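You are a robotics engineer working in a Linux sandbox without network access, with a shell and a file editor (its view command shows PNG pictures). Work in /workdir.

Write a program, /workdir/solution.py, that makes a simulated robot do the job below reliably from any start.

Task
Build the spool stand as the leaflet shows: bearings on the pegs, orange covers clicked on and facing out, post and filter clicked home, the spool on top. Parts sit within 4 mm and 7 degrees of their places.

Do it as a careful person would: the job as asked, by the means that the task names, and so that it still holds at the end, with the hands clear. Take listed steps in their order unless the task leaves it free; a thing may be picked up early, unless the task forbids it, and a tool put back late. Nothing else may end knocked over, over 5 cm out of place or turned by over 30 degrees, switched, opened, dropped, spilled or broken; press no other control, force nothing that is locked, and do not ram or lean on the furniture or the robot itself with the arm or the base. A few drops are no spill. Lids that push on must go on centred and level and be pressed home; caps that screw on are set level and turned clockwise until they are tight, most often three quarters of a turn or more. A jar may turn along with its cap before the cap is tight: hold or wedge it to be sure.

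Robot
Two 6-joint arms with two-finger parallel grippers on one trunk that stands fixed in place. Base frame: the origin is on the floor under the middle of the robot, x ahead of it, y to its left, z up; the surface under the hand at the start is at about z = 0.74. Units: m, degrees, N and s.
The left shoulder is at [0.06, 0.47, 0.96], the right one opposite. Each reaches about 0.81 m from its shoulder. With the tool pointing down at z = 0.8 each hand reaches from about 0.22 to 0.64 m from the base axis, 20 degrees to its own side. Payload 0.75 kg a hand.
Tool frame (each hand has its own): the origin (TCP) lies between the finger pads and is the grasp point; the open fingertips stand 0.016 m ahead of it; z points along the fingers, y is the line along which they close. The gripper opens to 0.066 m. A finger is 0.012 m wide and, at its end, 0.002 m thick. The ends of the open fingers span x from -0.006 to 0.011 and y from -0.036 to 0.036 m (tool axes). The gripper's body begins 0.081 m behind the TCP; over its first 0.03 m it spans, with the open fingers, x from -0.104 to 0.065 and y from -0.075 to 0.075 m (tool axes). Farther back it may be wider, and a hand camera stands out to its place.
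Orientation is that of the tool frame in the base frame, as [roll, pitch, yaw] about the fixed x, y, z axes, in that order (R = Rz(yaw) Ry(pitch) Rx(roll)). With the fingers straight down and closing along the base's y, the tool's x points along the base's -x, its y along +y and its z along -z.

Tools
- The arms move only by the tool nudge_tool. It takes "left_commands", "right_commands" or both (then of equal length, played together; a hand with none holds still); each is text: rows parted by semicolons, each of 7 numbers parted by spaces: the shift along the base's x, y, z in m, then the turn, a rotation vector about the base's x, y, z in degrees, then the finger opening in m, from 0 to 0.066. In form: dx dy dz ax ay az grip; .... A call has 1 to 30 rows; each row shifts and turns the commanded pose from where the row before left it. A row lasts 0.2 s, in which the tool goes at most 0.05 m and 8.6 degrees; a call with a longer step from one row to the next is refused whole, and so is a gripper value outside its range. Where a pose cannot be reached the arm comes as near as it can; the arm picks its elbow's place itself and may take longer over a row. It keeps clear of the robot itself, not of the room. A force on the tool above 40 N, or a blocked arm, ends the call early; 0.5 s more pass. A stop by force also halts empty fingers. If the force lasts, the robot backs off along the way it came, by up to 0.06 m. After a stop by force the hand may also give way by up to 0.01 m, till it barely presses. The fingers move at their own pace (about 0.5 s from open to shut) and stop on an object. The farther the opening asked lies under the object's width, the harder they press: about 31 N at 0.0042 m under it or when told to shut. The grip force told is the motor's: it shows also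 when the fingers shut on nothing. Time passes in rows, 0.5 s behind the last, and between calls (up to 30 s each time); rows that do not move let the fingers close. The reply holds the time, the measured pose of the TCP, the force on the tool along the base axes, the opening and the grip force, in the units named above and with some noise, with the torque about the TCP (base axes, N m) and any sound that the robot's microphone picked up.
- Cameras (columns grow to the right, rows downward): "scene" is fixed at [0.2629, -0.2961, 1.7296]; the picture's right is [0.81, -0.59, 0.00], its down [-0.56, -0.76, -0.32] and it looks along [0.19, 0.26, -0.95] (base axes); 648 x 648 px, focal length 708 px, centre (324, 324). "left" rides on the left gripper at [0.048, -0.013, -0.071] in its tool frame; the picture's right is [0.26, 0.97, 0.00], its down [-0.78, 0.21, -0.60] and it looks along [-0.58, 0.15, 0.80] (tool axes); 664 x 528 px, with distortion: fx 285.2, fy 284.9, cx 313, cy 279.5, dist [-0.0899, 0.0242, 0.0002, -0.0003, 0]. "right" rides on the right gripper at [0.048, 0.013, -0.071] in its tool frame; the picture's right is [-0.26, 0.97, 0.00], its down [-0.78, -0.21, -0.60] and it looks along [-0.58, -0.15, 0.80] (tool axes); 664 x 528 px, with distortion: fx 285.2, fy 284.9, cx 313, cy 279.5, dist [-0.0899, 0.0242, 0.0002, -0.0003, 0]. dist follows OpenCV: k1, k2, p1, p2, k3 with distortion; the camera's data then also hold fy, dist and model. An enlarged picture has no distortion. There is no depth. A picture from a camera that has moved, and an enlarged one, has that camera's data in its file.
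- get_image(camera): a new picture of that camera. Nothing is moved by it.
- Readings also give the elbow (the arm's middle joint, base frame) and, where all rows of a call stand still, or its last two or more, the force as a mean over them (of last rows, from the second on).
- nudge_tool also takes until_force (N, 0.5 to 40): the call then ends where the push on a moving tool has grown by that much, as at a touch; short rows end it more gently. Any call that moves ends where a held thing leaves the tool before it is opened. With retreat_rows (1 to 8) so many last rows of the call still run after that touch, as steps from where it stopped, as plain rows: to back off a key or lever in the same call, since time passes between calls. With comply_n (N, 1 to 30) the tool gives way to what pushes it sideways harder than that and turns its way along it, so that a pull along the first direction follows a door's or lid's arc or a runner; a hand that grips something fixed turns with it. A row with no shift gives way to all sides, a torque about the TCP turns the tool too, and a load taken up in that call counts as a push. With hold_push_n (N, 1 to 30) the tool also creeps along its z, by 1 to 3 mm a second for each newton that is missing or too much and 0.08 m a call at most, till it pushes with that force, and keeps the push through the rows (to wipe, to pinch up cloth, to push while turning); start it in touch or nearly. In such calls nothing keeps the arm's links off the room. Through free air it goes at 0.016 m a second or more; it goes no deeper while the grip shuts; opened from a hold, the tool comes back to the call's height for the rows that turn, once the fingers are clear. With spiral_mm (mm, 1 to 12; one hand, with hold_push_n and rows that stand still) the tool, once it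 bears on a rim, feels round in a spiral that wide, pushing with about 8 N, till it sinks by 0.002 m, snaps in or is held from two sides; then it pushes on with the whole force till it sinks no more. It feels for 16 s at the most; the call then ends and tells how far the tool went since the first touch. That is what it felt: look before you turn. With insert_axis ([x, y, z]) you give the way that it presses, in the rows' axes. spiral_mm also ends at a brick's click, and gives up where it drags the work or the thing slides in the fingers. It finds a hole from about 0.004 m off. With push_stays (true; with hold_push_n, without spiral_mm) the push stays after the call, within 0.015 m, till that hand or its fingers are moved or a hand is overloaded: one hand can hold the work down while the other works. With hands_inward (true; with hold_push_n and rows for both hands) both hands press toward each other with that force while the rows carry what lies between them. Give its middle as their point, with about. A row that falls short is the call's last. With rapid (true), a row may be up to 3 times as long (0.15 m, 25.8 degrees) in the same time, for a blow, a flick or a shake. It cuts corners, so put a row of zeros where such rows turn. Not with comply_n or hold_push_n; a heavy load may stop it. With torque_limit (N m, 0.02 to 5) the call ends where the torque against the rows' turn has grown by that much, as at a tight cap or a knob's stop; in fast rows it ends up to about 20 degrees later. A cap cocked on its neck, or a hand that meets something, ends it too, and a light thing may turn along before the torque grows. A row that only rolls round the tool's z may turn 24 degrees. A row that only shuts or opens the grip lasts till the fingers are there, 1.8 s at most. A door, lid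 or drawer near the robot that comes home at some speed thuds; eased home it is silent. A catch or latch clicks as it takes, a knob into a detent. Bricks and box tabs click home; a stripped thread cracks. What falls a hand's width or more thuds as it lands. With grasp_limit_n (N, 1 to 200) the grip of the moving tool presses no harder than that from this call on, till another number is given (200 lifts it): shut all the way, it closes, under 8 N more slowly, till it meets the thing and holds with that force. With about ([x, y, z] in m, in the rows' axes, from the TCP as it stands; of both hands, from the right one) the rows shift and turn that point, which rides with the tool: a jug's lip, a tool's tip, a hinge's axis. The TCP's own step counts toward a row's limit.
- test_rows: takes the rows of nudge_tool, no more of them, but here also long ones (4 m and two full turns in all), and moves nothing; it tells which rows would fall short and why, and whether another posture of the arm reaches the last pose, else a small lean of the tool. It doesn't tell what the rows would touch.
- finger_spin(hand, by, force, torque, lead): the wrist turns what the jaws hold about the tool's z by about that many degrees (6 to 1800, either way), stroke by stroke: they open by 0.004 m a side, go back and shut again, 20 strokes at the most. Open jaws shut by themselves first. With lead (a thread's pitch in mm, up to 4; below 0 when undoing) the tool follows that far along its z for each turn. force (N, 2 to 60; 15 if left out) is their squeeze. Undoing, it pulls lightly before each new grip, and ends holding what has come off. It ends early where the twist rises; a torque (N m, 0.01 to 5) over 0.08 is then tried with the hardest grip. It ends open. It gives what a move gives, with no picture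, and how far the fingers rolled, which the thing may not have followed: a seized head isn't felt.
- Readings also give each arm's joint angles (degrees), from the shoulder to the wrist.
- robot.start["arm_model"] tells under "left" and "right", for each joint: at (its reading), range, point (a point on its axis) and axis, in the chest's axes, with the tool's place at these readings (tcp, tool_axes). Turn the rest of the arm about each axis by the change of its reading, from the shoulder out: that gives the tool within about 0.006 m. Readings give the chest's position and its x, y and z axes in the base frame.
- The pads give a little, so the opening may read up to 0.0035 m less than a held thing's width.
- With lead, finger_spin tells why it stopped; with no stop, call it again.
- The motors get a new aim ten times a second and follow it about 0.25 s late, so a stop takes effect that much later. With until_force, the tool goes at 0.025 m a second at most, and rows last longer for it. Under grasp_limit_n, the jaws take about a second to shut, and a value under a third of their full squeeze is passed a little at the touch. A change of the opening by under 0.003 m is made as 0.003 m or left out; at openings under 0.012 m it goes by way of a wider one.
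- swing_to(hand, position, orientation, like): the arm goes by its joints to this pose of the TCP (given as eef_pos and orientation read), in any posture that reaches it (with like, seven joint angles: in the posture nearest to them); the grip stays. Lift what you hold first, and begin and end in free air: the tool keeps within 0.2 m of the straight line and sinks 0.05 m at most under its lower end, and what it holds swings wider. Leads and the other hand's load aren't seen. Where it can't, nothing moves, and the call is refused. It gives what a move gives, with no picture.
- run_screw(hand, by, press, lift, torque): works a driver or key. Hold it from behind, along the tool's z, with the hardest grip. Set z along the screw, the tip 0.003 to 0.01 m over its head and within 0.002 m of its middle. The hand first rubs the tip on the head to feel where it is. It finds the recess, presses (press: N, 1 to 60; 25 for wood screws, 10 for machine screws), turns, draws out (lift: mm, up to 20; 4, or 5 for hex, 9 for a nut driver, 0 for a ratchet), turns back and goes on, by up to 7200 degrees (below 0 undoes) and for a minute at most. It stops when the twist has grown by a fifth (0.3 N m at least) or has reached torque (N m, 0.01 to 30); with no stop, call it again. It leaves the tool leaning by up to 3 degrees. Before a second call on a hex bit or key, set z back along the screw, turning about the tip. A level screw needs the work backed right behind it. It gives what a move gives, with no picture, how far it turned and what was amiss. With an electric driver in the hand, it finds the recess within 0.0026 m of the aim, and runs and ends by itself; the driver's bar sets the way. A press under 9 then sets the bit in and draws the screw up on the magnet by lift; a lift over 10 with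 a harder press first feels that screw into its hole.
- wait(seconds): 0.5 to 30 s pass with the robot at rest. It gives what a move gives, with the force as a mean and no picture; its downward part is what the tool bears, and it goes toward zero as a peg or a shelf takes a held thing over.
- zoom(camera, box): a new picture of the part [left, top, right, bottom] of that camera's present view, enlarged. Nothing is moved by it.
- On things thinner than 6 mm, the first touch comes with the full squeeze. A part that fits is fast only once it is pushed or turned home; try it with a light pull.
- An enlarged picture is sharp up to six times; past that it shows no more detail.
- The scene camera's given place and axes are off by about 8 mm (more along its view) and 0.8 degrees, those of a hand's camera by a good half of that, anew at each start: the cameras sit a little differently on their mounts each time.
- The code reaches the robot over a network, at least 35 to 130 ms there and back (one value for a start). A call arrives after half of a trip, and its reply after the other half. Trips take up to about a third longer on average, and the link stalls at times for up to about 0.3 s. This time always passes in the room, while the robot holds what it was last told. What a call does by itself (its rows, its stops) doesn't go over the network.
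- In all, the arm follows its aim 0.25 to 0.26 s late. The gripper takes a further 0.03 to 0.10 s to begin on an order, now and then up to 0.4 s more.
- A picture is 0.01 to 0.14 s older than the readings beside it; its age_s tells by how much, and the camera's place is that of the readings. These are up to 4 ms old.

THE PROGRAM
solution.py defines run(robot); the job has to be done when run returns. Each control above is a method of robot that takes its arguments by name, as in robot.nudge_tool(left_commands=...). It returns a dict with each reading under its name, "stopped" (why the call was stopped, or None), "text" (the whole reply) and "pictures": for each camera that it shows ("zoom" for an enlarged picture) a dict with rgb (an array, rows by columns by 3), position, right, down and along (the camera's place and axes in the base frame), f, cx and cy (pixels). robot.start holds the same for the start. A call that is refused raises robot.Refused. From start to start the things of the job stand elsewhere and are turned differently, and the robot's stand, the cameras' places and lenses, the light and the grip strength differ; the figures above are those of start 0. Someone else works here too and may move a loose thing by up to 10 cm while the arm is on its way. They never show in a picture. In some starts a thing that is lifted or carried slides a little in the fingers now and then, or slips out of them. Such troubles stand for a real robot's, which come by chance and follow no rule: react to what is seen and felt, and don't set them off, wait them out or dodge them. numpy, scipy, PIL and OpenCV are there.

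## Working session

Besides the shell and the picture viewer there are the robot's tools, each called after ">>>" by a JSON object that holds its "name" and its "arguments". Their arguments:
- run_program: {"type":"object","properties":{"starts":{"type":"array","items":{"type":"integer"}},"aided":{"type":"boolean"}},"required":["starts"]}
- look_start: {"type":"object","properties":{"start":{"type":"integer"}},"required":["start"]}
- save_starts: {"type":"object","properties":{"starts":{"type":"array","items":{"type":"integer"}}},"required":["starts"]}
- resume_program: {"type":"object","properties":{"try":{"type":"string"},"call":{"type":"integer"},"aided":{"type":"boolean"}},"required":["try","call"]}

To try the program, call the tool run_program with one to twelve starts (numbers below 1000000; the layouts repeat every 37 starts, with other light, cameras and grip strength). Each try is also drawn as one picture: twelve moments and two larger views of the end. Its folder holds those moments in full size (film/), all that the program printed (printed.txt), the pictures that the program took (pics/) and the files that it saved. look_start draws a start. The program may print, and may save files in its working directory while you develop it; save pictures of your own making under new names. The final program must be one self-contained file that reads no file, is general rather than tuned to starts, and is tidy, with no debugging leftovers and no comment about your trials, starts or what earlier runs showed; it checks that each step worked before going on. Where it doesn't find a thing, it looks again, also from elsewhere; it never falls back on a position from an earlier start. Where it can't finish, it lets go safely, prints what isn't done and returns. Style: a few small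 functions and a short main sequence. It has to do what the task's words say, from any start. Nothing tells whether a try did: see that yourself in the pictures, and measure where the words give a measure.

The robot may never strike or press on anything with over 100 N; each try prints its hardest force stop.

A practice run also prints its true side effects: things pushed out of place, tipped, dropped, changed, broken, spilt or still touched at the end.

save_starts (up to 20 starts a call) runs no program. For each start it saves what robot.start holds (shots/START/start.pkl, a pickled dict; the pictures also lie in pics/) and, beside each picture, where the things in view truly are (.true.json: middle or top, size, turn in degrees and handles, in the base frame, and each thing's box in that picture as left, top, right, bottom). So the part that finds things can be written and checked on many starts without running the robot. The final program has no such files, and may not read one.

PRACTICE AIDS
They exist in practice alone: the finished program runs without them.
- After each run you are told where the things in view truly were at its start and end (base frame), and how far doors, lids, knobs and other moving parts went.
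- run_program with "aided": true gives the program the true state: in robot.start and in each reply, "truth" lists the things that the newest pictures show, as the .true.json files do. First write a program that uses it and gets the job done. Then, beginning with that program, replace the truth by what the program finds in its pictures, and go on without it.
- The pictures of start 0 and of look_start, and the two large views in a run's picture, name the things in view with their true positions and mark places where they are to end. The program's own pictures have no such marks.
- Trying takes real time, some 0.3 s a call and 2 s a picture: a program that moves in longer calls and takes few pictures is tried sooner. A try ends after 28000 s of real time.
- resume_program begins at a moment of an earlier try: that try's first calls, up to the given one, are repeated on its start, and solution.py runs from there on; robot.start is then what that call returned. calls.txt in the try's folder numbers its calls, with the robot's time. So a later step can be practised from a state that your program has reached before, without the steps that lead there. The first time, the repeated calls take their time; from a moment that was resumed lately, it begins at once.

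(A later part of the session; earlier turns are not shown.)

>>> {"name": "run_program", "arguments": {"starts": [64,65,66,68]}}

```text
start 64: the program ran to its end; ended at 2193 s after 1407 calls; force stops 0; side effects: none; picture: runs/061_start64/film.png
truly, at the start (base frame, m): stand base middle [0.458, -0.165, 0.756], turned -90.0 degrees; roller frame middle [0.408, 0.0, 0.75], turned 109.0 degrees; ball bearing middle [0.521, 0.198, 0.755], turned -87.0 degrees; ball bearing middle [0.524, 0.146, 0.755], turned -87.0 degrees; roller frame middle [0.403, 0.159, 0.75], turned 115.0 degrees; ball bearing middle [0.527, 0.094, 0.755], turned -87.0 degrees; ball bearing middle [0.53, 0.042, 0.755], turned -87.0 degrees; small spool middle [0.477, -0.374, 0.817], turned 25.0 degrees; frame cover middle [0.308, -0.062, 0.744], turned -91.0 degrees; frame cover middle [0.64, 0.217, 0.744], turned 36.0 degrees; guide post middle [0.303, -0.193, 0.78], turned -88.0 degrees; dust filter middle [0.512, -0.277, 0.751], turned 75.0 degrees; post holder middle [0.303, -0.193, 0.749], turned -88.0 degrees; bearing rack middle [0.526, 0.12, 0.748], turned -87.0 degrees; spool chock middle [0.477, -0.374, 0.75], turned -65.0 degrees
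truly, at the end (base frame, m): stand base middle [0.456, -0.171, 0.756], turned -91.0 degrees; roller frame middle [0.479, -0.151, 0.779], turned 179.0 degrees; ball bearing middle [0.438, -0.193, 0.789], turned -12.0 degrees; ball bearing middle [0.518, -0.195, 0.789], turned -12.0 degrees; roller frame middle [0.478, -0.192, 0.779], turned -1.0 degrees; ball bearing middle [0.519, -0.151, 0.789], turned 4.0 degrees; ball bearing middle [0.439, -0.148, 0.789], turned 3.0 degrees; small spool middle [0.479, -0.173, 0.859], turned 11.0 degrees; frame cover middle [0.478, -0.203, 0.788], turned 179.0 degrees; frame cover middle [0.479, -0.141, 0.788], turned 179.0 degrees; guide post middle [0.383, -0.169, 0.79], turned -92.0 degrees; dust filter middle [0.383, -0.169, 0.831], turned 88.0 degrees; spool chock middle [0.477, -0.374, 0.75], turned -65.0 degrees; red tape gun middle [0.464, 0.499, 0.769], turned 10.0 degrees; post holder middle [0.303, -0.192, 0.749], turned -88.0 degrees; brown carton right bottom flap middle [0.338, 0.705, 0.744], turned to -0.0 degrees (shut 90.0, open 0.0)
truly, parts that move: brown carton right bottom flap turns from 90 (shut) to 0 (open) degrees: -0 at the start, -0 to -0 on the way, -0 at the end; brown carton right wall turns from 90 (shut) to 0 (open) degrees: 2 at the start, 2 to 2 on the way, 2 at the end; brown carton right top flap turns from 90 (shut) to 0 (open) degrees: -0 at the start, -0 to -0 on the way, -0 at the end; brown carton back wall turns from 90 (shut) to 0 (open) degrees: 178 at the start, 178 to 178 on the way, 178 at the end; brown carton back bottom flap turns from 90 (shut) to 0 (open) degrees: 0 at the start, 0 to 0 on the way, 0 at the end
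Trying again: forced loss of 0.
Trying again: forced loss of 2.
Trying again: forced loss of 4.
Trying again: forced loss of 6.
Trying again: forced loss of 8.
Trying again: forced loss of 9.
Trying again: forced doubt of 9.
The spool stand is built.

start 65: the program ran to its end; ended at 2236 s after 1389 calls; force stops 0; side effects: none; picture: runs/061_start65/film.png
truly, at the start (base frame, m): stand base middle [0.445, -0.234, 0.756], turned -93.0 degrees; roller frame middle [0.417, -0.072, 0.75], turned -82.0 degrees; ball bearing middle [0.521, 0.038, 0.755], turned -83.0 degrees; ball bearing middle [0.527, -0.014, 0.755], turned -83.0 degrees; roller frame middle [0.438, 0.154, 0.75], turned -35.0 degrees; ball bearing middle [0.533, -0.065, 0.755], turned -83.0 degrees; ball bearing middle [0.54, -0.117, 0.755], turned -83.0 degrees; small spool middle [0.512, -0.503, 0.817], turned -17.0 degrees; frame cover middle [0.641, -0.061, 0.744], turned -92.0 degrees; frame cover middle [0.342, -0.039, 0.744], turned 76.0 degrees; guide post middle [0.387, -0.423, 0.78], turned -88.0 degrees; dust filter middle [0.603, -0.412, 0.751], turned -172.0 degrees; post holder middle [0.387, -0.423, 0.749], turned -88.0 degrees; spool chock middle [0.511, -0.503, 0.75], turned -107.0 degrees; bearing rack middle [0.53, -0.04, 0.748], turned -83.0 degrees
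truly, at the end (base frame, m): stand base middle [0.446, -0.235, 0.756], turned -92.0 degrees; roller frame middle [0.469, -0.215, 0.779], turned 178.0 degrees; ball bearing middle [0.509, -0.215, 0.789], turned -4.0 degrees; ball bearing middle [0.429, -0.212, 0.789], turned 3.0 degrees; roller frame middle [0.468, -0.256, 0.779], turned -2.0 degrees; ball bearing middle [0.508, -0.259, 0.789], turned -179.0 degrees; ball bearing middle [0.428, -0.257, 0.789], turned -178.0 degrees; small spool middle [0.468, -0.237, 0.859], turned 113.0 degrees; frame cover middle [0.469, -0.205, 0.788], turned 178.0 degrees; frame cover middle [0.467, -0.267, 0.788], turned 178.0 degrees; guide post middle [0.372, -0.233, 0.79], turned -92.0 degrees; dust filter middle [0.372, -0.233, 0.831], turned -92.0 degrees; post holder middle [0.387, -0.423, 0.749], turned -88.0 degrees; red tape gun middle [0.464, 0.399, 0.769], turned 10.0 degrees; brown carton right bottom flap middle [0.338, 0.605, 0.744], turned to -0.0 degrees (shut 90.0, open 0.0); brown carton back bottom flap middle [0.334, 0.635, 0.751], turned to 0.0 degrees (shut 90.0, open 0.0)
truly, parts that move: brown carton right bottom flap turns from 90 (shut) to 0 (open) degrees: -0 at the start, -0 to -0 on the way, -0 at the end; brown carton back bottom flap turns from 90 (shut) to 0 (open) degrees: 0 at the start, 0 to 0 on the way, 0 at the end; brown carton right wall turns from 90 (shut) to 0 (open) degrees: 2 at the start, 2 to 2 on the way, 2 at the end; brown carton back wall turns from 90 (shut) to 0 (open) degrees: 178 at the start, 178 to 178 on the way, 178 at the end; brown carton right top flap turns from 90 (shut) to 0 (open) degrees: -0 at the start, -0 to -0 on the way, -0 at the end
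Trying again: forced loss of 1.
Trying again: forced loss of 3.
Trying again: forced loss of 5.
Trying again: the cover had to be dragged within reach first.
Trying again: forced loss of 7.
Trying again: forced doubt of 8.
Trying again: forced loss of 9.
Trying again: forced loss of 10.
The spool stand is built.

start 66: the program ran to its end; ended at 3798 s after 2801 calls; force stops 0; side effects: none; picture: runs/061_start66/film.png
truly, at the start (base frame, m): stand base middle [0.408, -0.232, 0.756], turned -99.0 degrees; roller frame middle [0.475, -0.101, 0.75], turned 1.0 degrees; ball bearing middle [0.49, 0.125, 0.755], turned -90.0 degrees; ball bearing middle [0.49, 0.073, 0.755], turned -90.0 degrees; roller frame middle [0.517, 0.254, 0.75], turned -74.0 degrees; ball bearing middle [0.49, 0.021, 0.755], turned -90.0 degrees; ball bearing middle [0.49, -0.031, 0.755], turned -90.0 degrees; small spool middle [0.554, -0.416, 0.817], turned 32.0 degrees; frame cover middle [0.287, -0.07, 0.744], turned -93.0 degrees; frame cover middle [0.389, 0.124, 0.744], turned 96.0 degrees; guide post middle [0.293, -0.366, 0.78], turned -71.0 degrees; dust filter middle [0.585, -0.274, 0.751], turned -46.0 degrees; bearing rack middle [0.49, 0.047, 0.748], turned -90.0 degrees; post holder middle [0.293, -0.366, 0.749], turned -71.0 degrees
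truly, at the end (base frame, m): stand base middle [0.408, -0.235, 0.756], turned -99.0 degrees; roller frame middle [0.433, -0.219, 0.779], turned 171.0 degrees; ball bearing middle [0.387, -0.254, 0.789], turned -7.0 degrees; ball bearing middle [0.467, -0.267, 0.789], turned -7.0 degrees; roller frame middle [0.427, -0.259, 0.779], turned -9.0 degrees; ball bearing middle [0.473, -0.224, 0.789], turned -7.0 degrees; ball bearing middle [0.394, -0.211, 0.789], turned -14.0 degrees; small spool middle [0.554, -0.416, 0.817], turned 32.0 degrees; frame cover middle [0.426, -0.27, 0.788], turned -9.0 degrees; frame cover middle [0.351, -0.004, 0.754], turned -90.0 degrees; guide post middle [0.293, -0.366, 0.78], turned -71.0 degrees; dust filter middle [0.585, -0.274, 0.751], turned -46.0 degrees; post holder middle [0.293, -0.366, 0.749], turned -71.0 degrees; red tape gun middle [0.414, 0.449, 0.769], turned 10.0 degrees; spool chock middle [0.554, -0.416, 0.75], turned -58.0 degrees; brown carton right bottom flap middle [0.288, 0.655, 0.744], turned to -0.0 degrees (shut 90.0, open 0.0)
truly, parts that move: brown carton right bottom flap turns from 90 (shut) to 0 (open) degrees: -0 at the start, -0 to -0 on the way, -0 at the end; brown carton right wall turns from 90 (shut) to 0 (open) degrees: 2 at the start, 2 to 2 on the way, 2 at the end; brown carton right top flap turns from 90 (shut) to 0 (open) degrees: -0 at the start, -0 to -0 on the way, -0 at the end; brown carton back top flap turns from 90 (shut) to 0 (open) degrees: 0 at the start, 0 to 0 on the way, 0 at the end; brown carton back bottom flap turns from 90 (shut) to 0 (open) degrees: 0 at the start, 0 to 0 on the way, 0 at the end
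Trying again: forced loss of 1.
Trying again: forced loss of 3.
Trying again: forced loss of 5.
Trying again: forced loss of 7.
Trying again: the cover does not go in.
Trying again: the cover does not go in.
Trying again: the cover does not go in.
Trying again: the cover does not go in.
Trying again: the cover does not go in.
Trying again: the cover does not go in.
Trying again: the cover does not go in.
Trying again: the cover does not go in.
Trying again: the cover does not go in.
Not done: cover, post, filter, spool.

start 68: the program ran to its end; ended at 3050 s after 1923 calls; force stops 4, the hardest at 40 N; side effects: none; picture: runs/061_start68/film.png
truly, at the start (base frame, m): stand base middle [0.351, -0.157, 0.756], turned -163.0 degrees; roller frame middle [0.568, -0.291, 0.75], turned -71.0 degrees; ball bearing middle [0.566, 0.028, 0.755], turned -111.0 degrees; ball bearing middle [0.547, -0.021, 0.755], turned -111.0 degrees; roller frame middle [0.516, 0.196, 0.75], turned 4.0 degrees; ball bearing middle [0.528, -0.069, 0.755], turned -111.0 degrees; ball bearing middle [0.509, -0.117, 0.755], turned -111.0 degrees; small spool middle [0.528, -0.418, 0.817], turned -2.0 degrees; frame cover middle [0.272, -0.366, 0.744], turned 63.0 degrees; frame cover middle [0.352, 0.174, 0.744], turned -58.0 degrees; guide post middle [0.389, -0.41, 0.78], turned -110.0 degrees; dust filter middle [0.428, -0.509, 0.751], turned 108.0 degrees; post holder middle [0.389, -0.41, 0.749], turned -110.0 degrees; spool chock middle [0.528, -0.418, 0.75], turned -92.0 degrees; bearing rack middle [0.537, -0.045, 0.748], turned -111.0 degrees; leaflet middle [0.771, -0.247, 0.873], turned -92.0 degrees
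truly, at the end (base frame, m): stand base middle [0.599, -0.062, 0.756], turned -162.0 degrees; roller frame middle [0.625, -0.077, 0.779], turned 108.0 degrees; ball bearing middle [0.649, 0.067, 0.755], turned -71.0 degrees; ball bearing middle [0.665, 0.018, 0.755], turned -72.0 degrees; roller frame middle [0.586, -0.09, 0.779], turned -72.0 degrees; ball bearing middle [0.597, -0.128, 0.789], turned 103.0 degrees; ball bearing middle [0.572, -0.052, 0.788], turned -76.0 degrees; small spool middle [0.528, -0.418, 0.817], turned -2.0 degrees; frame cover middle [0.371, 0.002, 0.754], turned 91.0 degrees; frame cover middle [0.507, -0.045, 0.752], turned 108.0 degrees; guide post middle [0.389, -0.41, 0.78], turned -110.0 degrees; dust filter middle [0.428, -0.509, 0.751], turned 108.0 degrees; post holder middle [0.389, -0.41, 0.749], turned -110.0 degrees; red tape gun middle [0.414, 0.449, 0.769], turned 10.0 degrees; spool chock middle [0.528, -0.418, 0.75], turned -92.0 degrees; brown carton right bottom flap middle [0.288, 0.655, 0.744], turned to -0.0 degrees (shut 90.0, open 0.0)
truly, parts that move: brown carton right bottom flap turns from 90 (shut) to 0 (open) degrees: -0 at the start, -0 to -0 on the way, -0 at the end; brown carton right wall turns from 90 (shut) to 0 (open) degrees: 2 at the start, 2 to 2 on the way, 2 at the end; brown carton right top flap turns from 90 (shut) to 0 (open) degrees: -0 at the start, -0 to -0 on the way, -0 at the end; brown carton back bottom flap turns from 90 (shut) to 0 (open) degrees: 0 at the start, 0 to 0 on the way, 0 at the end
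Trying again: forced loss of 0.
Trying again: forced loss of 2.
Trying again: forced loss of 4.
Trying again: the right arm fell short: stopped in row 3 (right hand): the force on the tool passed its limit at 40 N (the readings are from after the stop); the commanded pose is now the measured one.
Trying again: the cover does not go in.
Trying again: the right arm fell short: stopped in row 3 (right hand): the force on the tool passed its limit at 40 N (the readings are from after the stop); the commanded pose is now the measured one.
Trying again: the cover does not go in.
Trying again: the right arm fell short: stopped in row 3 (right hand): the force on the tool passed its limit at 40 N (the readings are from after the stop); the commanded pose is now the measured one.
Trying again: the cover does not go in.
Trying again: the right arm fell short: stopped in row 3 (right hand): the force on the tool passed its limit at 40 N (the readings are from after the stop); the commanded pose is now the measured one.
Trying again: the cover does not go in.
Trying again: the cover has to be taken in another way.
Not done: cover, bearing, bearing, cover, post, filter, spool.
```

```bash
cd /workdir; for s in 64 65 66 68; do echo == $s; grep -n "SEAT SEARCH\|TROUBLE\|recognise cover" runs/061_start$s/log.txt | cut -c1-150 | tail -n +3; done; cat lg.sh
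```

```text
== 64
134: 118    67 TROUBLE forced loss of 0 < place < mount
164: 166    78 SEAT SEARCH 0.86 -0.4 0.7
298: 307   100 TROUBLE forced loss of 2 < place < mount
328: 356   109 SEAT SEARCH 0.67 14.9 2.9
516: 550   135 TROUBLE forced loss of 4 < place < mount
546: 598   145 SEAT SEARCH 0.84 1.4 0.7
718: 776   178 TROUBLE forced loss of 6 < place < mount
748: 825   186 SEAT SEARCH 0.63 14.2 3.5
894: 985   209 TROUBLE forced loss of 8 < place < mount
924:1034   216 SEAT SEARCH 0.83 0.5 0.9
1059:1187   239 TROUBLE forced loss of 9 < place < mount
1089:1236   245 SEAT SEARCH 0.79 -0.4 1.9
1157:1311   261 TROUBLE forced doubt of 9 < place < mount
1187:1360   266 SEAT SEARCH 0.77 -2.1 2.1
== 65
210: 210    81 TROUBLE forced loss of 1 < place < mount
240: 258    90 SEAT SEARCH 0.85 -0.4 1.1
385: 406   140 TROUBLE forced loss of 3 < place < mount
415: 456   149 SEAT SEARCH 0.64 14.5 2.6
586: 652   179 TROUBLE forced loss of 5 < place < mount
616: 701   187 SEAT SEARCH 0.65 13.3 1.1
724: 809   214 TROUBLE the cover had to be dragged within reach first < drag < drag
747: 841   228   recognise cover [ 623. -113.  744.] -> 0.89 [ 622. -113.  745.] up [-0. -0.  1.] x [0.1 1. ]
829: 928   248 TROUBLE forced loss of 7 < place < mount
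859: 976   256 SEAT SEARCH 0.85 1.5 1.1
924:1039   269 TROUBLE forced doubt of 8 < place < mount
954:1088   276 SEAT SEARCH 0.76 -0.3 0.8
1030:1170   287 TROUBLE forced loss of 9 < place < mount
1060:1219   292 SEAT SEARCH 0.75 -0.1 1.5
1177:1339   317 TROUBLE forced loss of 10 < place < mount
1207:1388   323 SEAT SEARCH 0.76 -0.2 1.3
== 66
206: 198    79 TROUBLE forced loss of 1 < place < mount
236: 246    88 SEAT SEARCH 0.84 3.8 1.3
435: 442   126 TROUBLE forced loss of 3 < place < mount
465: 491   134 SEAT SEARCH 0.63 14.6 1.9
630: 655   167 TROUBLE forced loss of 5 < place < mount
660: 703   174 SEAT SEARCH 0.63 13.2 1.1
842: 881   204 TROUBLE forced loss of 7 < place < mount
872: 929   211 SEAT SEARCH 0.42 1.7 2.0
876: 931   228   recognise cover [531. 471. 745.] -> 0.18 [530. 470. 745.] up [-0.  0. -1.] x [-0.6  0.8]
879: 933   239   recognise cover [ 436. -211.  760.] -> 0.41 [ 435. -215.  773.] up [ 0.  1. -0.] x [-1.   0.2]
882: 935   247   recognise cover [415. 479. 744.] -> 0.14 [406. 483. 754.] up [-0.  1. -0.] x [0.1 1. ]
886: 937   281   recognise cover [ 441. -205.  769.] -> 0.61 [ 431. -203.  787.] up [ 0. -1.  0.] x [-1.   0.2]
889: 939   292   recognise cover [524. 466. 754.] -> 0.19 [530. 470. 745.] up [-0.  0. -1.] x [-0.6  0.8]
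892: 941   301   recognise cover [411. 480. 744.] -> 0.14 [407. 483. 754.] up [-0.  1. -0.] x [0.1 1. ]
1008:1116   333 TROUBLE the cover does not go in < start_in < g
1129:1327   362 TROUBLE the cover does not go in < start_in < g
1164:1380   370 SEAT SEARCH 0.00 -2.1 1.7
1168:1382   387   recognise cover [530. 471. 745.] -> 0.22 [530. 471. 745.] up [-0. -0. -1.] x [-0.5  0.8]
1171:1384   396   recognise cover [352. -22. 745.] -> 0.90 [343. -29. 754.] up [-0.  1. -0.] x [0. 1.]
1287:1567   428 TROUBLE the cover does not go in < start_in < g
1410:1767   457 TROUBLE the cover does not go in < start_in < g
1531:1969   485 TROUBLE the cover does not go in < start_in < g
1566:2021   494 SEAT SEARCH 0.01 -1.4 2.2
1570:2023   512   recognise cover [532. 471. 745.] -> 0.18 [530. 470. 745.] up [-0.  0. -1.] x [-0.6  0.8]
1573:2025   522   recognise cover [348.   7. 745.] -> 0.89 [343.  -0. 754.] up [-0.  1. -0.] x [-0.7  0.7]
1689:2189   552 TROUBLE the cover does not go in < start_in < g
1811:2376   583 TROUBLE the cover does not go in < start_in < g
1934:2561   614 TROUBLE the cover does not go in < start_in < g
1969:2614   622 SEAT SEARCH 0.01 -2.2 3.9
1973:2616   639   recognise cover [531. 469. 745.] -> 0.17 [530. 470. 745.] up [-0.  0. -1.] x [-0.6  0.8]
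1977:2619   648   recognise cover [339. -28. 745.] -> 0.92 [344. -29. 754.] up [-0.  1.  0.] x [-0.  1.]
2092:2788   677 TROUBLE the cover does not go in < start_in < g
== 68
137: 117    66 TROUBLE forced loss of 0 < place < mount
167: 165    75 SEAT SEARCH 0.82 -1.6 1.1
317: 313    98 TROUBLE forced loss of 2 < place < mount
347: 361   106 SEAT SEARCH 0.58 13.6 2.2
541: 557   165 TROUBLE forced loss of 4 < place < mount
571: 605   172 SEAT SEARCH 0.14 6.4 5.1
576: 608   190   recognise cover [559. 460. 745.] -> 0.18 [559. 460. 745.] up [-0. -0. -1.] x [-0.5  0.9]
579: 610   201   recognise cover [599. 460. 745.] -> 0.09 [595. 461. 745.] up [-0.  0. -1.] x [0.4 0.9]
582: 612   212   recognise cover [442. 469. 745.] -> 0.03 [423. 442. 745.] up [-0. -0. -1.] x [-0.9  0.4]
587: 615   243   recognise cover [ 326. -196.  769.] -> 0.86 [ 326. -196.  769.] up [ 0. -1. -0.] x [-0.3  1. ]
590: 617   250   recognise cover [ 273. -371.  754.] -> 0.25 [ 274. -370.  754.] up [-0.  1.  0.] x [0.5 0.9]
594: 620   262   recognise cover [559. 459. 745.] -> 0.20 [559. 460. 745.] up [-0. -0. -1.] x [-0.5  0.9]
668: 696   277 TROUBLE the right arm fell short: stopped in row 3 (right hand): the force on the tool passed its limit at 40 N (the readings are from 
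816: 853   305 TROUBLE the cover does not go in < start_in < g
851: 906   314 SEAT SEARCH 0.17 2.5 7.0
855: 908   333   recognise cover [559. 459. 745.] -> 0.20 [550. 453. 754.] up [-0.  1. -0.] x [-0.6  0.8]
859: 911   345   recognise cover [ 389. -181.  760.] -> 0.89 [ 377. -176.  769.] up [ 0. -1. -0.] x [-0.3  1. ]
862: 913   355   recognise cover [344.  40. 745.] -> 0.89 [347.  30. 754.] up [0. 1. 0.] x [0.7 0.7]
901: 945   363 TROUBLE the right arm fell short: stopped in row 3 (right hand): the force on the tool passed its limit at 40 N (the readings are from 
1051:1133   389 TROUBLE the cover does not go in < start_in < g
1101:1188   400 TROUBLE the right arm fell short: stopped in row 3 (right hand): the force on the tool passed its limit at 40 N (the readings are from
1136:1242   410 SEAT SEARCH 0.41 5.6 7.6
1141:1244   436   recognise cover [ 455. -147.  760.] -> 0.89 [ 444. -142.  769.] up [-0. -1. -0.] x [-0.2  1. ]
1145:1247   447   recognise cover [559. 460. 745.] -> 0.15 [549. 453. 754.] up [ 0.  1. -0.] x [-0.6  0.8]
1148:1249   458   recognise cover [441. 469. 745.] -> 0.06 [409. 445. 754.] up [-0.  1. -0.] x [-0.8  0.6]
1152:1252   468   recognise cover [348.  52. 744.] -> 0.89 [344.  63. 754.] up [-0.  1.  0.] x [0.7 0.7]
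1297:1459   528 TROUBLE the cover does not go in < start_in < g
1378:1568   544 TROUBLE the right arm fell short: stopped in row 3 (right hand): the force on the tool passed its limit at 40 N (the readings are from
1560:1837   579 TROUBLE the cover does not go in < start_in < g
1595:1889   590 SEAT SEARCH 0.03 2.7 3.3
1601:1892   616   recognise cover [518. -53. 745.] -> 0.90 [514. -51. 753.] up [-0.   0.6 -0.8] x [-0.3  1. ]
1604:1894   628   recognise cover [559. 459. 745.] -> 0.22 [558. 460. 745.] up [-0.  0. -1.] x [-0.5  0.9]
1608:1897   638   recognise cover [374.   8. 745.] -> 0.88 [380.   4. 754.] up [ 0. -1. -0.] x [0.7 0.7]
1641:1922   672 TROUBLE the cover has to be taken in another way < fetch < g
#!/bin/bash
# lg.sh RUN[_startS] [from] [to] [all]: condensed log
f=$(ls -d /workdir/runs/$1*|head -1)/log.txt
if [ -n "$4" ]; then pat="joints allow\|stops so\|   T "; else pat="joints allow\|stops so\|settle\|  fit\|slide\|travel\|  hold\|   T \|  find"; fi
grep -v "$pat" $f | awk -v a=${2:-0} -v b=${3:-99999} '($1+0>=a && $1+0<=b) || $1+0==0' | sed 's/  */ /g' | cut -c1-${W:-170}
```

View /workdir/runs/061_start68/film.png

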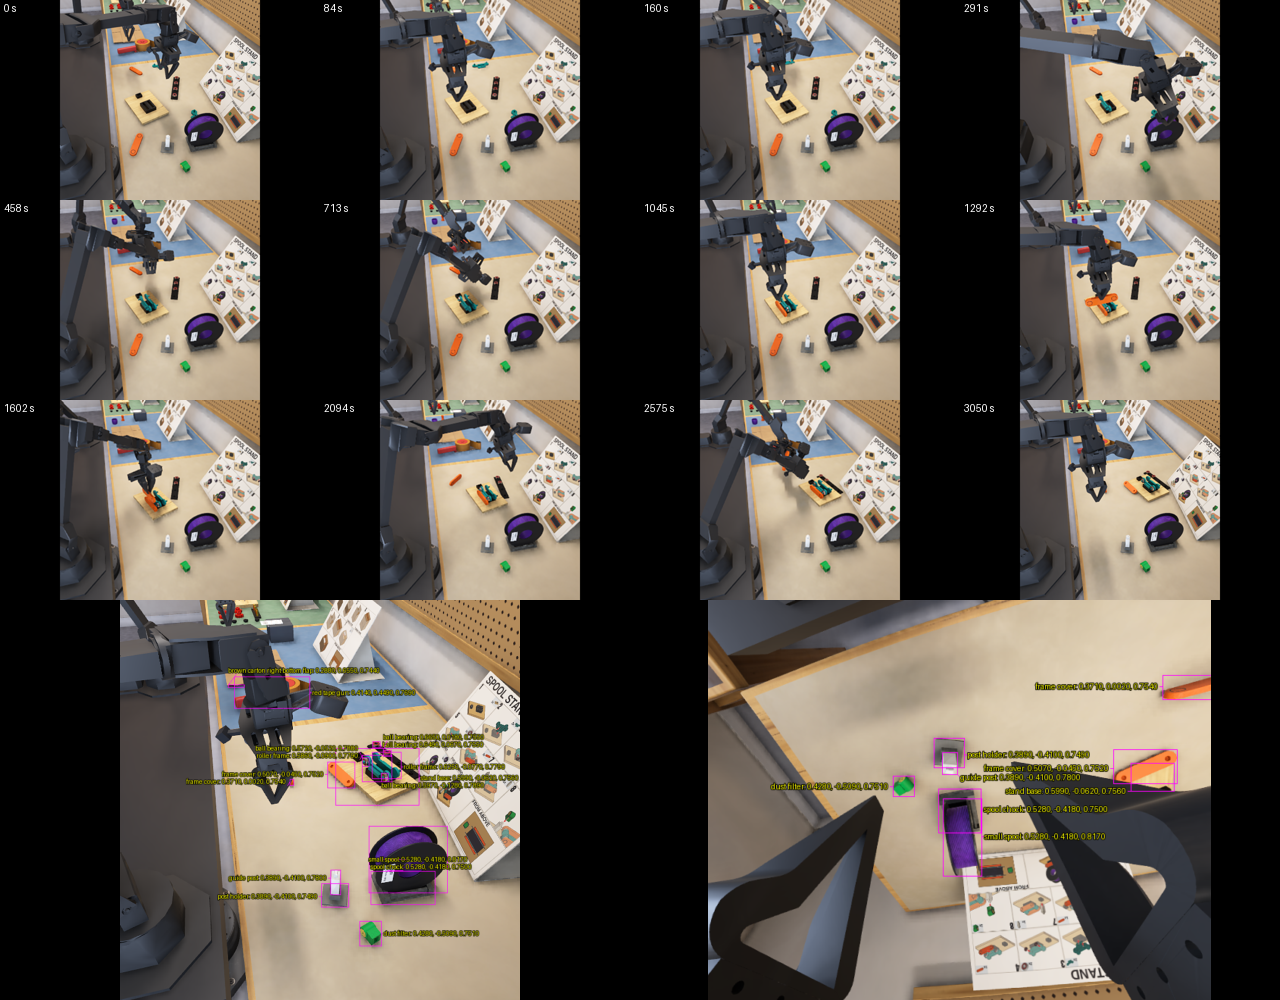

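```bash
cd /workdir && W=230 ./lg.sh 061_start68 535 760 | cut -c1-260 | head -70; echo; W=260 ./lg.sh 061_start66 860 1120 | head -80
```

```text
 536 159 MISS [-0.6 -0.6 7.9 0.1 -0.1 0.2] tilt 92 92
 539 160 MISS [ 0. -0. 6.2 0.3 -0.2 0.2] tilt 92 92
 543 161 MISS [-0.3 -1.1 4.2 2.6 0.7 0.1] tilt 93 90
 547 163 MISS [-0.9 -1.3 3.9 4. -0.2 -0.2] tilt 90 86
 551 164 MISS [-0.2 0. 1.3 0.3 -0. -0. ] tilt 87 86
 555 165 MISS [-0.2 -0.4 1.3 0.3 -0.1 0.1] tilt 86 86
 556 165 grip right 19.8 19.9 F [-6.3 -5.9 2.8]
 557 165 TROUBLE forced loss of 4 < place < mount
 558 165 grip left 66 65.9 F [-11.4 9.1 3.1]
 559 165 grip left 66 65.9 F [-12.1 8.8 2.3]
 561 165 grip right 19.8 19.8 F [ 1.4 2.2 -7.5]
 562 165 grip right 19.8 19.8 F [ 0.8 1.9 -7.6]
 605 172 SEAT SEARCH 0.14 6.4 5.1
 608 190 recognise cover [559. 460. 745.] -> 0.18 [559. 460. 745.] up [-0. -0. -1.] x [-0.5 0.9]
 610 201 recognise cover [599. 460. 745.] -> 0.09 [595. 461. 745.] up [-0. 0. -1.] x [0.4 0.9]
 612 212 recognise cover [442. 469. 745.] -> 0.03 [423. 442. 745.] up [-0. -0. -1.] x [-0.9 0.4]
 615 243 recognise cover [ 326. -196. 769.] -> 0.86 [ 326. -196. 769.] up [ 0. -1. -0.] x [-0.3 1. ]
 617 250 recognise cover [ 273. -371. 754.] -> 0.25 [ 274. -370. 754.] up [-0. 1. 0.] x [0.5 0.9]
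 620 262 recognise cover [559. 459. 745.] -> 0.20 [559. 460. 745.] up [-0. -0. -1.] x [-0.5 0.9]
 620 262 SURVEY base[ 354. -162. 758.] choc[ 530. -427. 750.] spoo[ 528. -427. 817.] leaf[ 785. -261. 872.] rack[545. -52. 746.] cove[ 273. -371. 745.] filt[ 426. -516. 751.] bear[555. -27. 756.] bear[575. 21. 756.] hold[ 390. -41
 620 267 route cover 8.2 1 at [42.4 0. 19.6] z [-0.3 0. -1. ] y [0. 1. 0.] w 28 tw 0 => at [-8.7 15.1 4.5] z [ 1. -0.3 0. ] y [ 0. 0. -1.] w 9 tw 0
 628 268 grip right 0 27.1 F [-0.9 -0.4 3.2]
 631 270 route cover 6.4 1 at [42.6 0.1 19.3] z [-0.3 -0. -1. ] y [-0. 1. -0.] w 28 tw 0 => at [-8.7 15.1 4.5] z [ 1. -0.3 0. ] y [ 0. 0. -1.] w 9 tw 0
 652 271 grip left 0 7.8 F [-6.7 3.5 0.4]
 653 271 grip right 40 40.1 F [1.4 0.7 2.9]
 656 271 route cover 3.7 -1 at [-9.2 15.1 4.6] z [ 1. -0.3 0. ] y [ 0. 0. -1.] w 9 tw 0 => at [ -3.6 -22. 4.5] z [0. 1. 0.] y [ 0. 0. -1.] w 9 tw 0
 672 272 grip right 0 7.8 F [-7.7 -5.8 3.3]
 673 272 grip left 21 20.8 F [1.3 0. 1.7]
 676 272 route cover 0.8 1 at [ -3.2 -21.4 4.3] z [-0. 1. 0.] y [-0. 0. -1.] w 9 tw 0 => None
 686 274 MISS [ 2.1 7.7 5.5 2.8 0.1 -0.1] tilt 92 89
 689 275 MISS [ 1.6 6.7 5.4 2.7 0.1 -0.2] tilt 89 87
 692 276 MISS [ 1.1 6.2 5.5 3.2 0.1 -0.2] tilt 88 85
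 695 277 MISS [ 0.6 6.2 5.1 0.5 0.2 -0.4] tilt 86 86
 696 277 > stopped in row 3 (right hand): the force on the tool passed its limit at 40 N (the readings are from after the stop); the commanded pose is now the measured one
 696 277 TROUBLE the right arm fell short: stopped in row 3 (right hand): the force on the tool passed its limit at 40 N (the readings are from after the stop); the commanded pose is now the measured one < send < send
 698 277 grip left 66 65.8 F [ 0.2 -0.2 0.8]
 699 277 grip left 66 65.8 F [-0.2 0.7 -0.3]
 701 277 grip right 0 7.8 F [ 4.8 1.5 16.5]
 728 278 SURVEY base[ 355. -162. 758.] choc[ 530. -427. 750.] spoo[ 528. -427. 817.] leaf[ 785. -261. 872.] rack[545. -52. 746.] cove[ 290. -400. 1021.] filt[ 426. -516. 751.] bear[555. -27. 756.] bear[575. 21. 756.] hold[ 390. -4
 728 278 route cover 1.0 1 at [ 2.7 19.7 4.4] z [ 0. -1. 0.] y [ 0. -0. -1.] w 9 tw 0 => None
 737 280 MISS [ 0.8 -0. 12.8 -0.7 -0.1 1.1] tilt 91 92
 744 281 MISS [-0.8 -0.6 9.8 0.6 -0. -0.1] tilt 92 91
 751 282 MISS [-1. 0.3 10.8 1.1 0. 0.4] tilt 91 90
 758 283 MISS [-0.9 -0.8 10. -0.1 -0.1 -0.4] tilt 90 90

 864 200 MISS [ 1.3 0.3 12.7 -1.5 0.2 -0.9] tilt 91 93
 867 201 MISS [ 0.1 -0.5 6.9 0.3 0.2 -0.2] tilt 93 93
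 871 202 MISS [ 0.8 -0.5 3.8 1. -0.4 0.6] tilt 93 92
 875 203 MISS [ 0.3 -0.1 1.5 -0.1 -0.1 0.1] tilt 93 93
 879 204 MISS [ 0.3 0. 1.5 0.1 0.1 -0. ] tilt 93 93
 880 204 grip right 19.7 19.8 F [ 2.9 1.5 -2.5]
 881 204 TROUBLE forced loss of 7 < place < mount
 882 204 grip left 66 66.0 F [-12.9 9.4 1.6]
 883 204 grip left 66 66.0 F [-12.9 8.9 3.2]
 885 204 grip right 19.7 19.8 F [-0.2 -0.6 -7.1]
 886 204 grip right 19.7 19.8 F [ 0.6 -0.3 -5.9]
 929 211 SEAT SEARCH 0.42 1.7 2.0
 931 228 recognise cover [531. 471. 745.] -> 0.18 [530. 470. 745.] up [-0. 0. -1.] x [-0.6 0.8]
 933 239 recognise cover [ 436. -211. 760.] -> 0.41 [ 435. -215. 773.] up [ 0. 1. -0.] x [-1. 0.2]
 935 247 recognise cover [415. 479. 744.] -> 0.14 [406. 483. 754.] up [-0. 1. -0.] x [0.1 1. ]
 937 281 recognise cover [ 441. -205. 769.] -> 0.61 [ 431. -203. 787.] up [ 0. -1. 0.] x [-1. 0.2]
 939 292 recognise cover [524. 466. 754.] -> 0.19 [530. 470. 745.] up [-0. 0. -1.] x [-0.6 0.8]
 941 301 recognise cover [411. 480. 744.] -> 0.14 [407. 483. 754.] up [-0. 1. -0.] x [0.1 1. ]
 941 301 SURVEY base[ 402. -227. 758.] choc[ 550. -410. 750.] spoo[ 550. -409. 817.] leaf[ 757. -122. 872.] rack[480. 55. 746.] filt[ 580. -266. 751.] hold[ 286. -361. 750.] post[ 287. -359. 780.] cove[ 431. -203. 787.]
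 941 303 route cover 2.4 1 at [ -3.6 -24. 4.5] z [0. 1. 0.] y [ 0. 0. -1.] w 9 tw 0 => None
 949 304 grip right 0 7.7 F [-10.6 -7.9 1.6]
 952 304 route cover 0.8 1 at [ -3.1 -23.4 4.4] z [-0. 1. -0.] y [-0. -0. -1.] w 9 tw 0 => None
 962 306 MISS [-0.3 0.6 12.2 -1. -0.4 0.5] tilt 92 93
 966 307 MISS [-0.2 -0.5 6.9 0.8 -0. 0.1] tilt 93 92
 969 308 MISS [-0.1 -0.5 5.3 0.3 0.1 -0. ] tilt 92 92
 973 309 MISS [0.3 0. 5.5 2.1 0.2 0.1] tilt 93 91
 977 310 MISS [ 0.6 -0.7 5.6 2.7 0.3 0.2] tilt 91 88
 984 310 MISS [-0.2 0.8 5.3 -3.1 -0.1 0.1] tilt 88 91
 991 311 MISS [ 1. 0.2 5.4 -0.8 -0.1 0.3] tilt 91 92
 998 312 MISS [-1.7 0.4 8.1 -0.2 0.1 -0.4] tilt 92 92
1006 313 MISS [-0.5 -1.2 6.1 1. -0.1 -0.1] tilt 92 91
1009 314 MISS [ 0.7 -0.1 5.4 2.4 0. -0. ] tilt 92 89
1013 315 MISS [ 1.3 -0.1 5.3 1.7 0.1 -0. ] tilt 90 88
1017 316 MISS [ 1.1 0.1 5.1 0.8 0.2 -0.1] tilt 88 87
1023 317 MISS [-0.2 0.9 5.2 -2.2 0.1 0.2] tilt 87 89
1028 318 MISS [-0. 0.4 5.5 -1.1 0. -0.1] tilt 89 90
1031 319 MISS [ 0. -0. 6.7 0.3 -0. 0.2] tilt 90 90
1035 320 MISS [ 0. -1.2 5.5 2.1 -0.2 -0.2] tilt 90 88
1039 321 MISS [ 0.9 -0.1 5.1 1.3 0.2 -0.3] tilt 88 87
1043 322 MISS [ 1.3 -0.2 5.1 1.3 0.2 0.3] tilt 88 87
1050 323 MISS [-1.1 1.2 5.1 -1.7 0.2 -0.1] tilt 87 88
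1057 324 MISS [-0.3 -0.4 5.2 -0.3 -0. 0. ] tilt 88 89
1064 325 MISS [-1. 0.7 5.2 -2.1 0.1 -0. ] tilt 88 90
1071 326 MISS [-0.5 0.8 6.1 0.2 0. -0.1] tilt 90 90
1075 327 MISS [-0.3 -0.6 5.4 2.5 0. 0.4] tilt 90 88
1079 328 MISS [ 1.5 0.3 5.1 1.7 0.1 -0.4] tilt 88 86
1083 328 MISS [2.2 0.4 5. 0.7 0.2 0.1] tilt 88 87
1088 329 MISS [-0. 0.9 5.1 -0.6 0.1 0.1] tilt 87 87
1095 330 MISS [-0.1 -0.1 5.1 -0.8 0.1 0.1] tilt 88 88
1102 331 MISS [ 1.1 0.2 5.9 -1.7 -0.2 0.2] tilt 88 90
1106 332 MISS [ 0.7 -0.5 5.3 1.6 0.1 -0.1] tilt 89 88
1110 333 MISS [2.1 0.7 5.2 0.8 0.2 0.2] tilt 88 87
1116 333 TROUBLE the cover does not go in < start_in < g
1118 333 grip left 66 66.0 F [-8.2 7.7 3.4]
1119 333 grip left 66 66.0 F [-7.7 6.2 3.3]
```

```bash
cd /workdir && grep -A1 "SEAT SEARCH 0.42\|recognise cover.*-> 0.[689]" runs/061_start66/log.txt | grep " fit " | cut -c1-80; awk '$1>=945 && $1<=970' runs/061_start66/log.txt | grep " fit " | cut -c1-120;  awk '$1>=1384 && $1<=1450' runs/061_start66/log.txt | grep " fit \|route" | cut -c1-160; cat sh.py
```

```text
  32    40   fit f013 close cov 0.77
  35    41   fit f014 close cov 0.97
 929   211   fit f195 seat cov 0.46
 937   281   fit f199 close cov 0.11
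1384   396   fit f273 close cov 0.70
2025   522   fit f378 close cov 0.26
2619   648   fit f483 close cov 0.07
 946   303   fit f203  cov 0.95 cov[ 0.6 -0.2 0.  0.4 1.7 -0.4]
 948   304   fit f204  cov 0.96
 952   304   fit f205  cov 0.92 cov[-0.3 -0.1 -0.7 0.  1.1 -0.3]
 956   304   fit f206  bas 0.95 fra 0.71 fra 0.88 bea 0.70 bea 0.73 cov 0.88 bea 0.68 bea 0.40 cov 0.91 bas[-0.  1.1 0. 
 960   305   fit f207  bas 0.97 fra 0.68 fra 0.54 bea 0.53 cov 0.70 bea 0.38 bea 0.37 fra[ 0.4 0.3 0.5 2.3 0.4 -0.4] fra
 962   306   fit f208  bas 0.95 fra 0.82 fra 0.83 bea 0.69 bea 0.71 cov 0.85 bea 0.56 cov 0.96 bea 0.52 fin 0.71 fra[0.4
 966   307   fit f209  bas 0.97 fra 0.79 fra 0.85 bea 0.64 bea 0.71 cov 0.88 bea 0.63 cov 0.95 bea 0.49 fin 0.67 fra[0.4
 969   308   fit f210  bas 0.97 fra 0.76 fra 0.78 bea 0.68 bea 0.71 cov 0.89 bea 0.51 cov 0.94 bea 0.26 fin 0.68 fra[0.4
1384   396   fit f273 close cov 0.70
1384   398 route cover 2.7 1 at [-6.8 20.6  4.5] z [ 0.3 -1.   0. ] y [0. 0. 1.] w 9 tw 0 => None
1388   398   fit f274  cov 0.93 cov[ 1.5 0.5 0. -0.7 2.2 0.1] R[-0.8 -1.1 1.3 -0. -0.1 -0.1]
1391   398   fit f275  cov 0.95 cov[ 0.7 -0.3 0.1 1.1 -2.4 -0.2]
1393   398   fit f276  cov 0.96
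1397   398   fit f277  cov 0.95 cov[ 1.2 -0.1 -0.2 0.4 -1.1 -0.1]
1397   398 route cover 0.9 1 at [-8.1 19.9  4.5] z [ 0.3 -1.   0. ] y [-0.  0.  1.] w 9 tw 0 => None
1400   399   fit f278  bas 0.96 fra 0.95 fra 0.79 bea 0.58 cov 0.94 bea 0.38 bea 0.45 cov 0.96 bas[-0.  0.9 0. -0.  0. -0.2] fra[ 0.5 0.7 1.  2.4 -0.  0. ] R[-0
1403   399   fit f279  bas 0.97 fra 0.61 fra 0.55 bea 0.29 cov 0.32 bea 0.21 bea 0.44 fra[ 0.4 0.3 0.7 2.6 0. -0. ] fra[ 0.3 -0.  0.2 2.2 -0.1 -0.2] L[-0.4 -3.7
1405   400   fit f280  bas 0.97 fra 0.94 fra 0.68 bea 0.58 cov 0.71 bea 0.37 cov 0.95 bea 0.15 fin 0.70 fra[0.4 0.3 1. 2.4 0.2 0. ] fra[ 0.3 0.1 0.6 1.1 -0.1 -0
1410   401   fit f281  bas 0.97 fra 0.95 fra 0.65 bea 0.58 cov 0.71 bea 0.29 bea 0.33 cov 0.95 fin 0.71 fra[0.4 0.3 0.9 2.4 0.2 0. ] fra[ 0.3 0.2 0.7 1. -0.2 -0
1414   402   fit f282  bas 0.98 fra 0.93 fra 0.71 bea 0.62 cov 0.73 bea 0.26 bea 0.29 cov 0.97 fin 0.71 fra[0.4 0.3 1. 2.4 0.1 0. ] fra[ 0.3 0.2 0.8 1. -0.1 -0.
1418   403   fit f283  bas 0.98 fra 0.92 fra 0.68 bea 0.54 cov 0.71 bea 0.44 bea 0.28 cov 0.96 fin 0.71 fra[0.4 0.3 1. 2.4 0.1 0. ]
1422   404   fit f284  bas 0.98 fra 0.90 fra 0.70 bea 0.62 cov 0.73 bea 0.43 bea 0.31 cov 0.93 fin 0.71 fra[ 0.4 0.3 0.9 2.5 0.1 -0. ] fra[ 0.2 0.2 -0.6 -2.  0.
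1426   405   fit f285  bas 0.97 fra 0.88 fra 0.67 bea 0.59 cov 0.73 bea 0.39 bea 0.33 cov 0.93 fin 0.68 fra[0.4 0.3 0.9 2.5 0.2 0. ] fra[ 0.2 0.2 -0.8 -2.7 0.7 
1433   406   fit f286  bas 0.98 fra 0.88 fra 0.71 bea 0.58 cov 0.73 bea 0.41 bea 0.39 cov 0.93 fin 0.70 fra[0.4 0.3 1. 2.5 0.2 0. ] fra[ 0.2 0.3 -0.3 3.4 0.7 -0
1439   407   fit f287  bas 0.98 fra 0.93 fra 0.73 bea 0.54 cov 0.73 bea 0.32 bea 0.34 cov 0.96 fin 0.71 fra[0.4 0.3 0.9 2.4 0.1 0. ] fra[ 0.3 0.2 -0.6 -1.9 0.5 
1443   408   fit f288  bas 0.98 fra 0.90 fra 0.69 bea 0.62 cov 0.73 bea 0.45 bea 0.36 cov 0.94 fin 0.70 fra[0.4 0.3 0.9 2.5 0.1 0. ] fra[ 0.3 0.2 -0.7 -2.7 0.7 
1447   409   fit f289  bas 0.97 fra 0.89 fra 0.66 bea 0.56 cov 0.74 bea 0.45 bea 0.33 cov 0.92 fin 0.68 fra[0.4 0.3 0.9 2.5 0.1 0. ] fra[ 0.3 0.2 -0.8 -2.8 0.8 
import sys,glob,cv2,numpy as np
d='v' if sys.argv[1]=='v' else sorted(glob.glob('runs/%s*'%sys.argv[1]))[0]; ims=[cv2.imread('%s/f%03d.jpg'%(d,int(k))) for k in sys.argv[3:]]; H=int(sys.argv[2])
ims=[cv2.resize(i,None,fx=H/len(i),fy=H/len(i),interpolation=cv2.INTER_AREA) for i in ims]
rows=[[]]
for i,k in zip(ims,sys.argv[3:]):
    cv2.putText(i,k,(4,16),0,.55,(0,255,255),2)
    if rows[-1] and sum(a.shape[1] for a in rows[-1])+i.shape[1]>1500: rows.append([])
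    rows[-1].append(i[:H] if len(i)>=H else np.pad(i,((0,H-len(i)),(0,0),(0,0))))
rows=[np.hstack(r) for r in rows]; W=max(r.shape[1] for r in rows)
cv2.imwrite('v/a.png',np.vstack([np.pad(r,((0,0),(0,W-r.shape[1]),(0,0))) for r in rows]))
```

```bash
cd /workdir && python3 sh.py 061_start66 380 195 199 203 205 208 273 274 277 280 378 483
```

```text
(no output)
```

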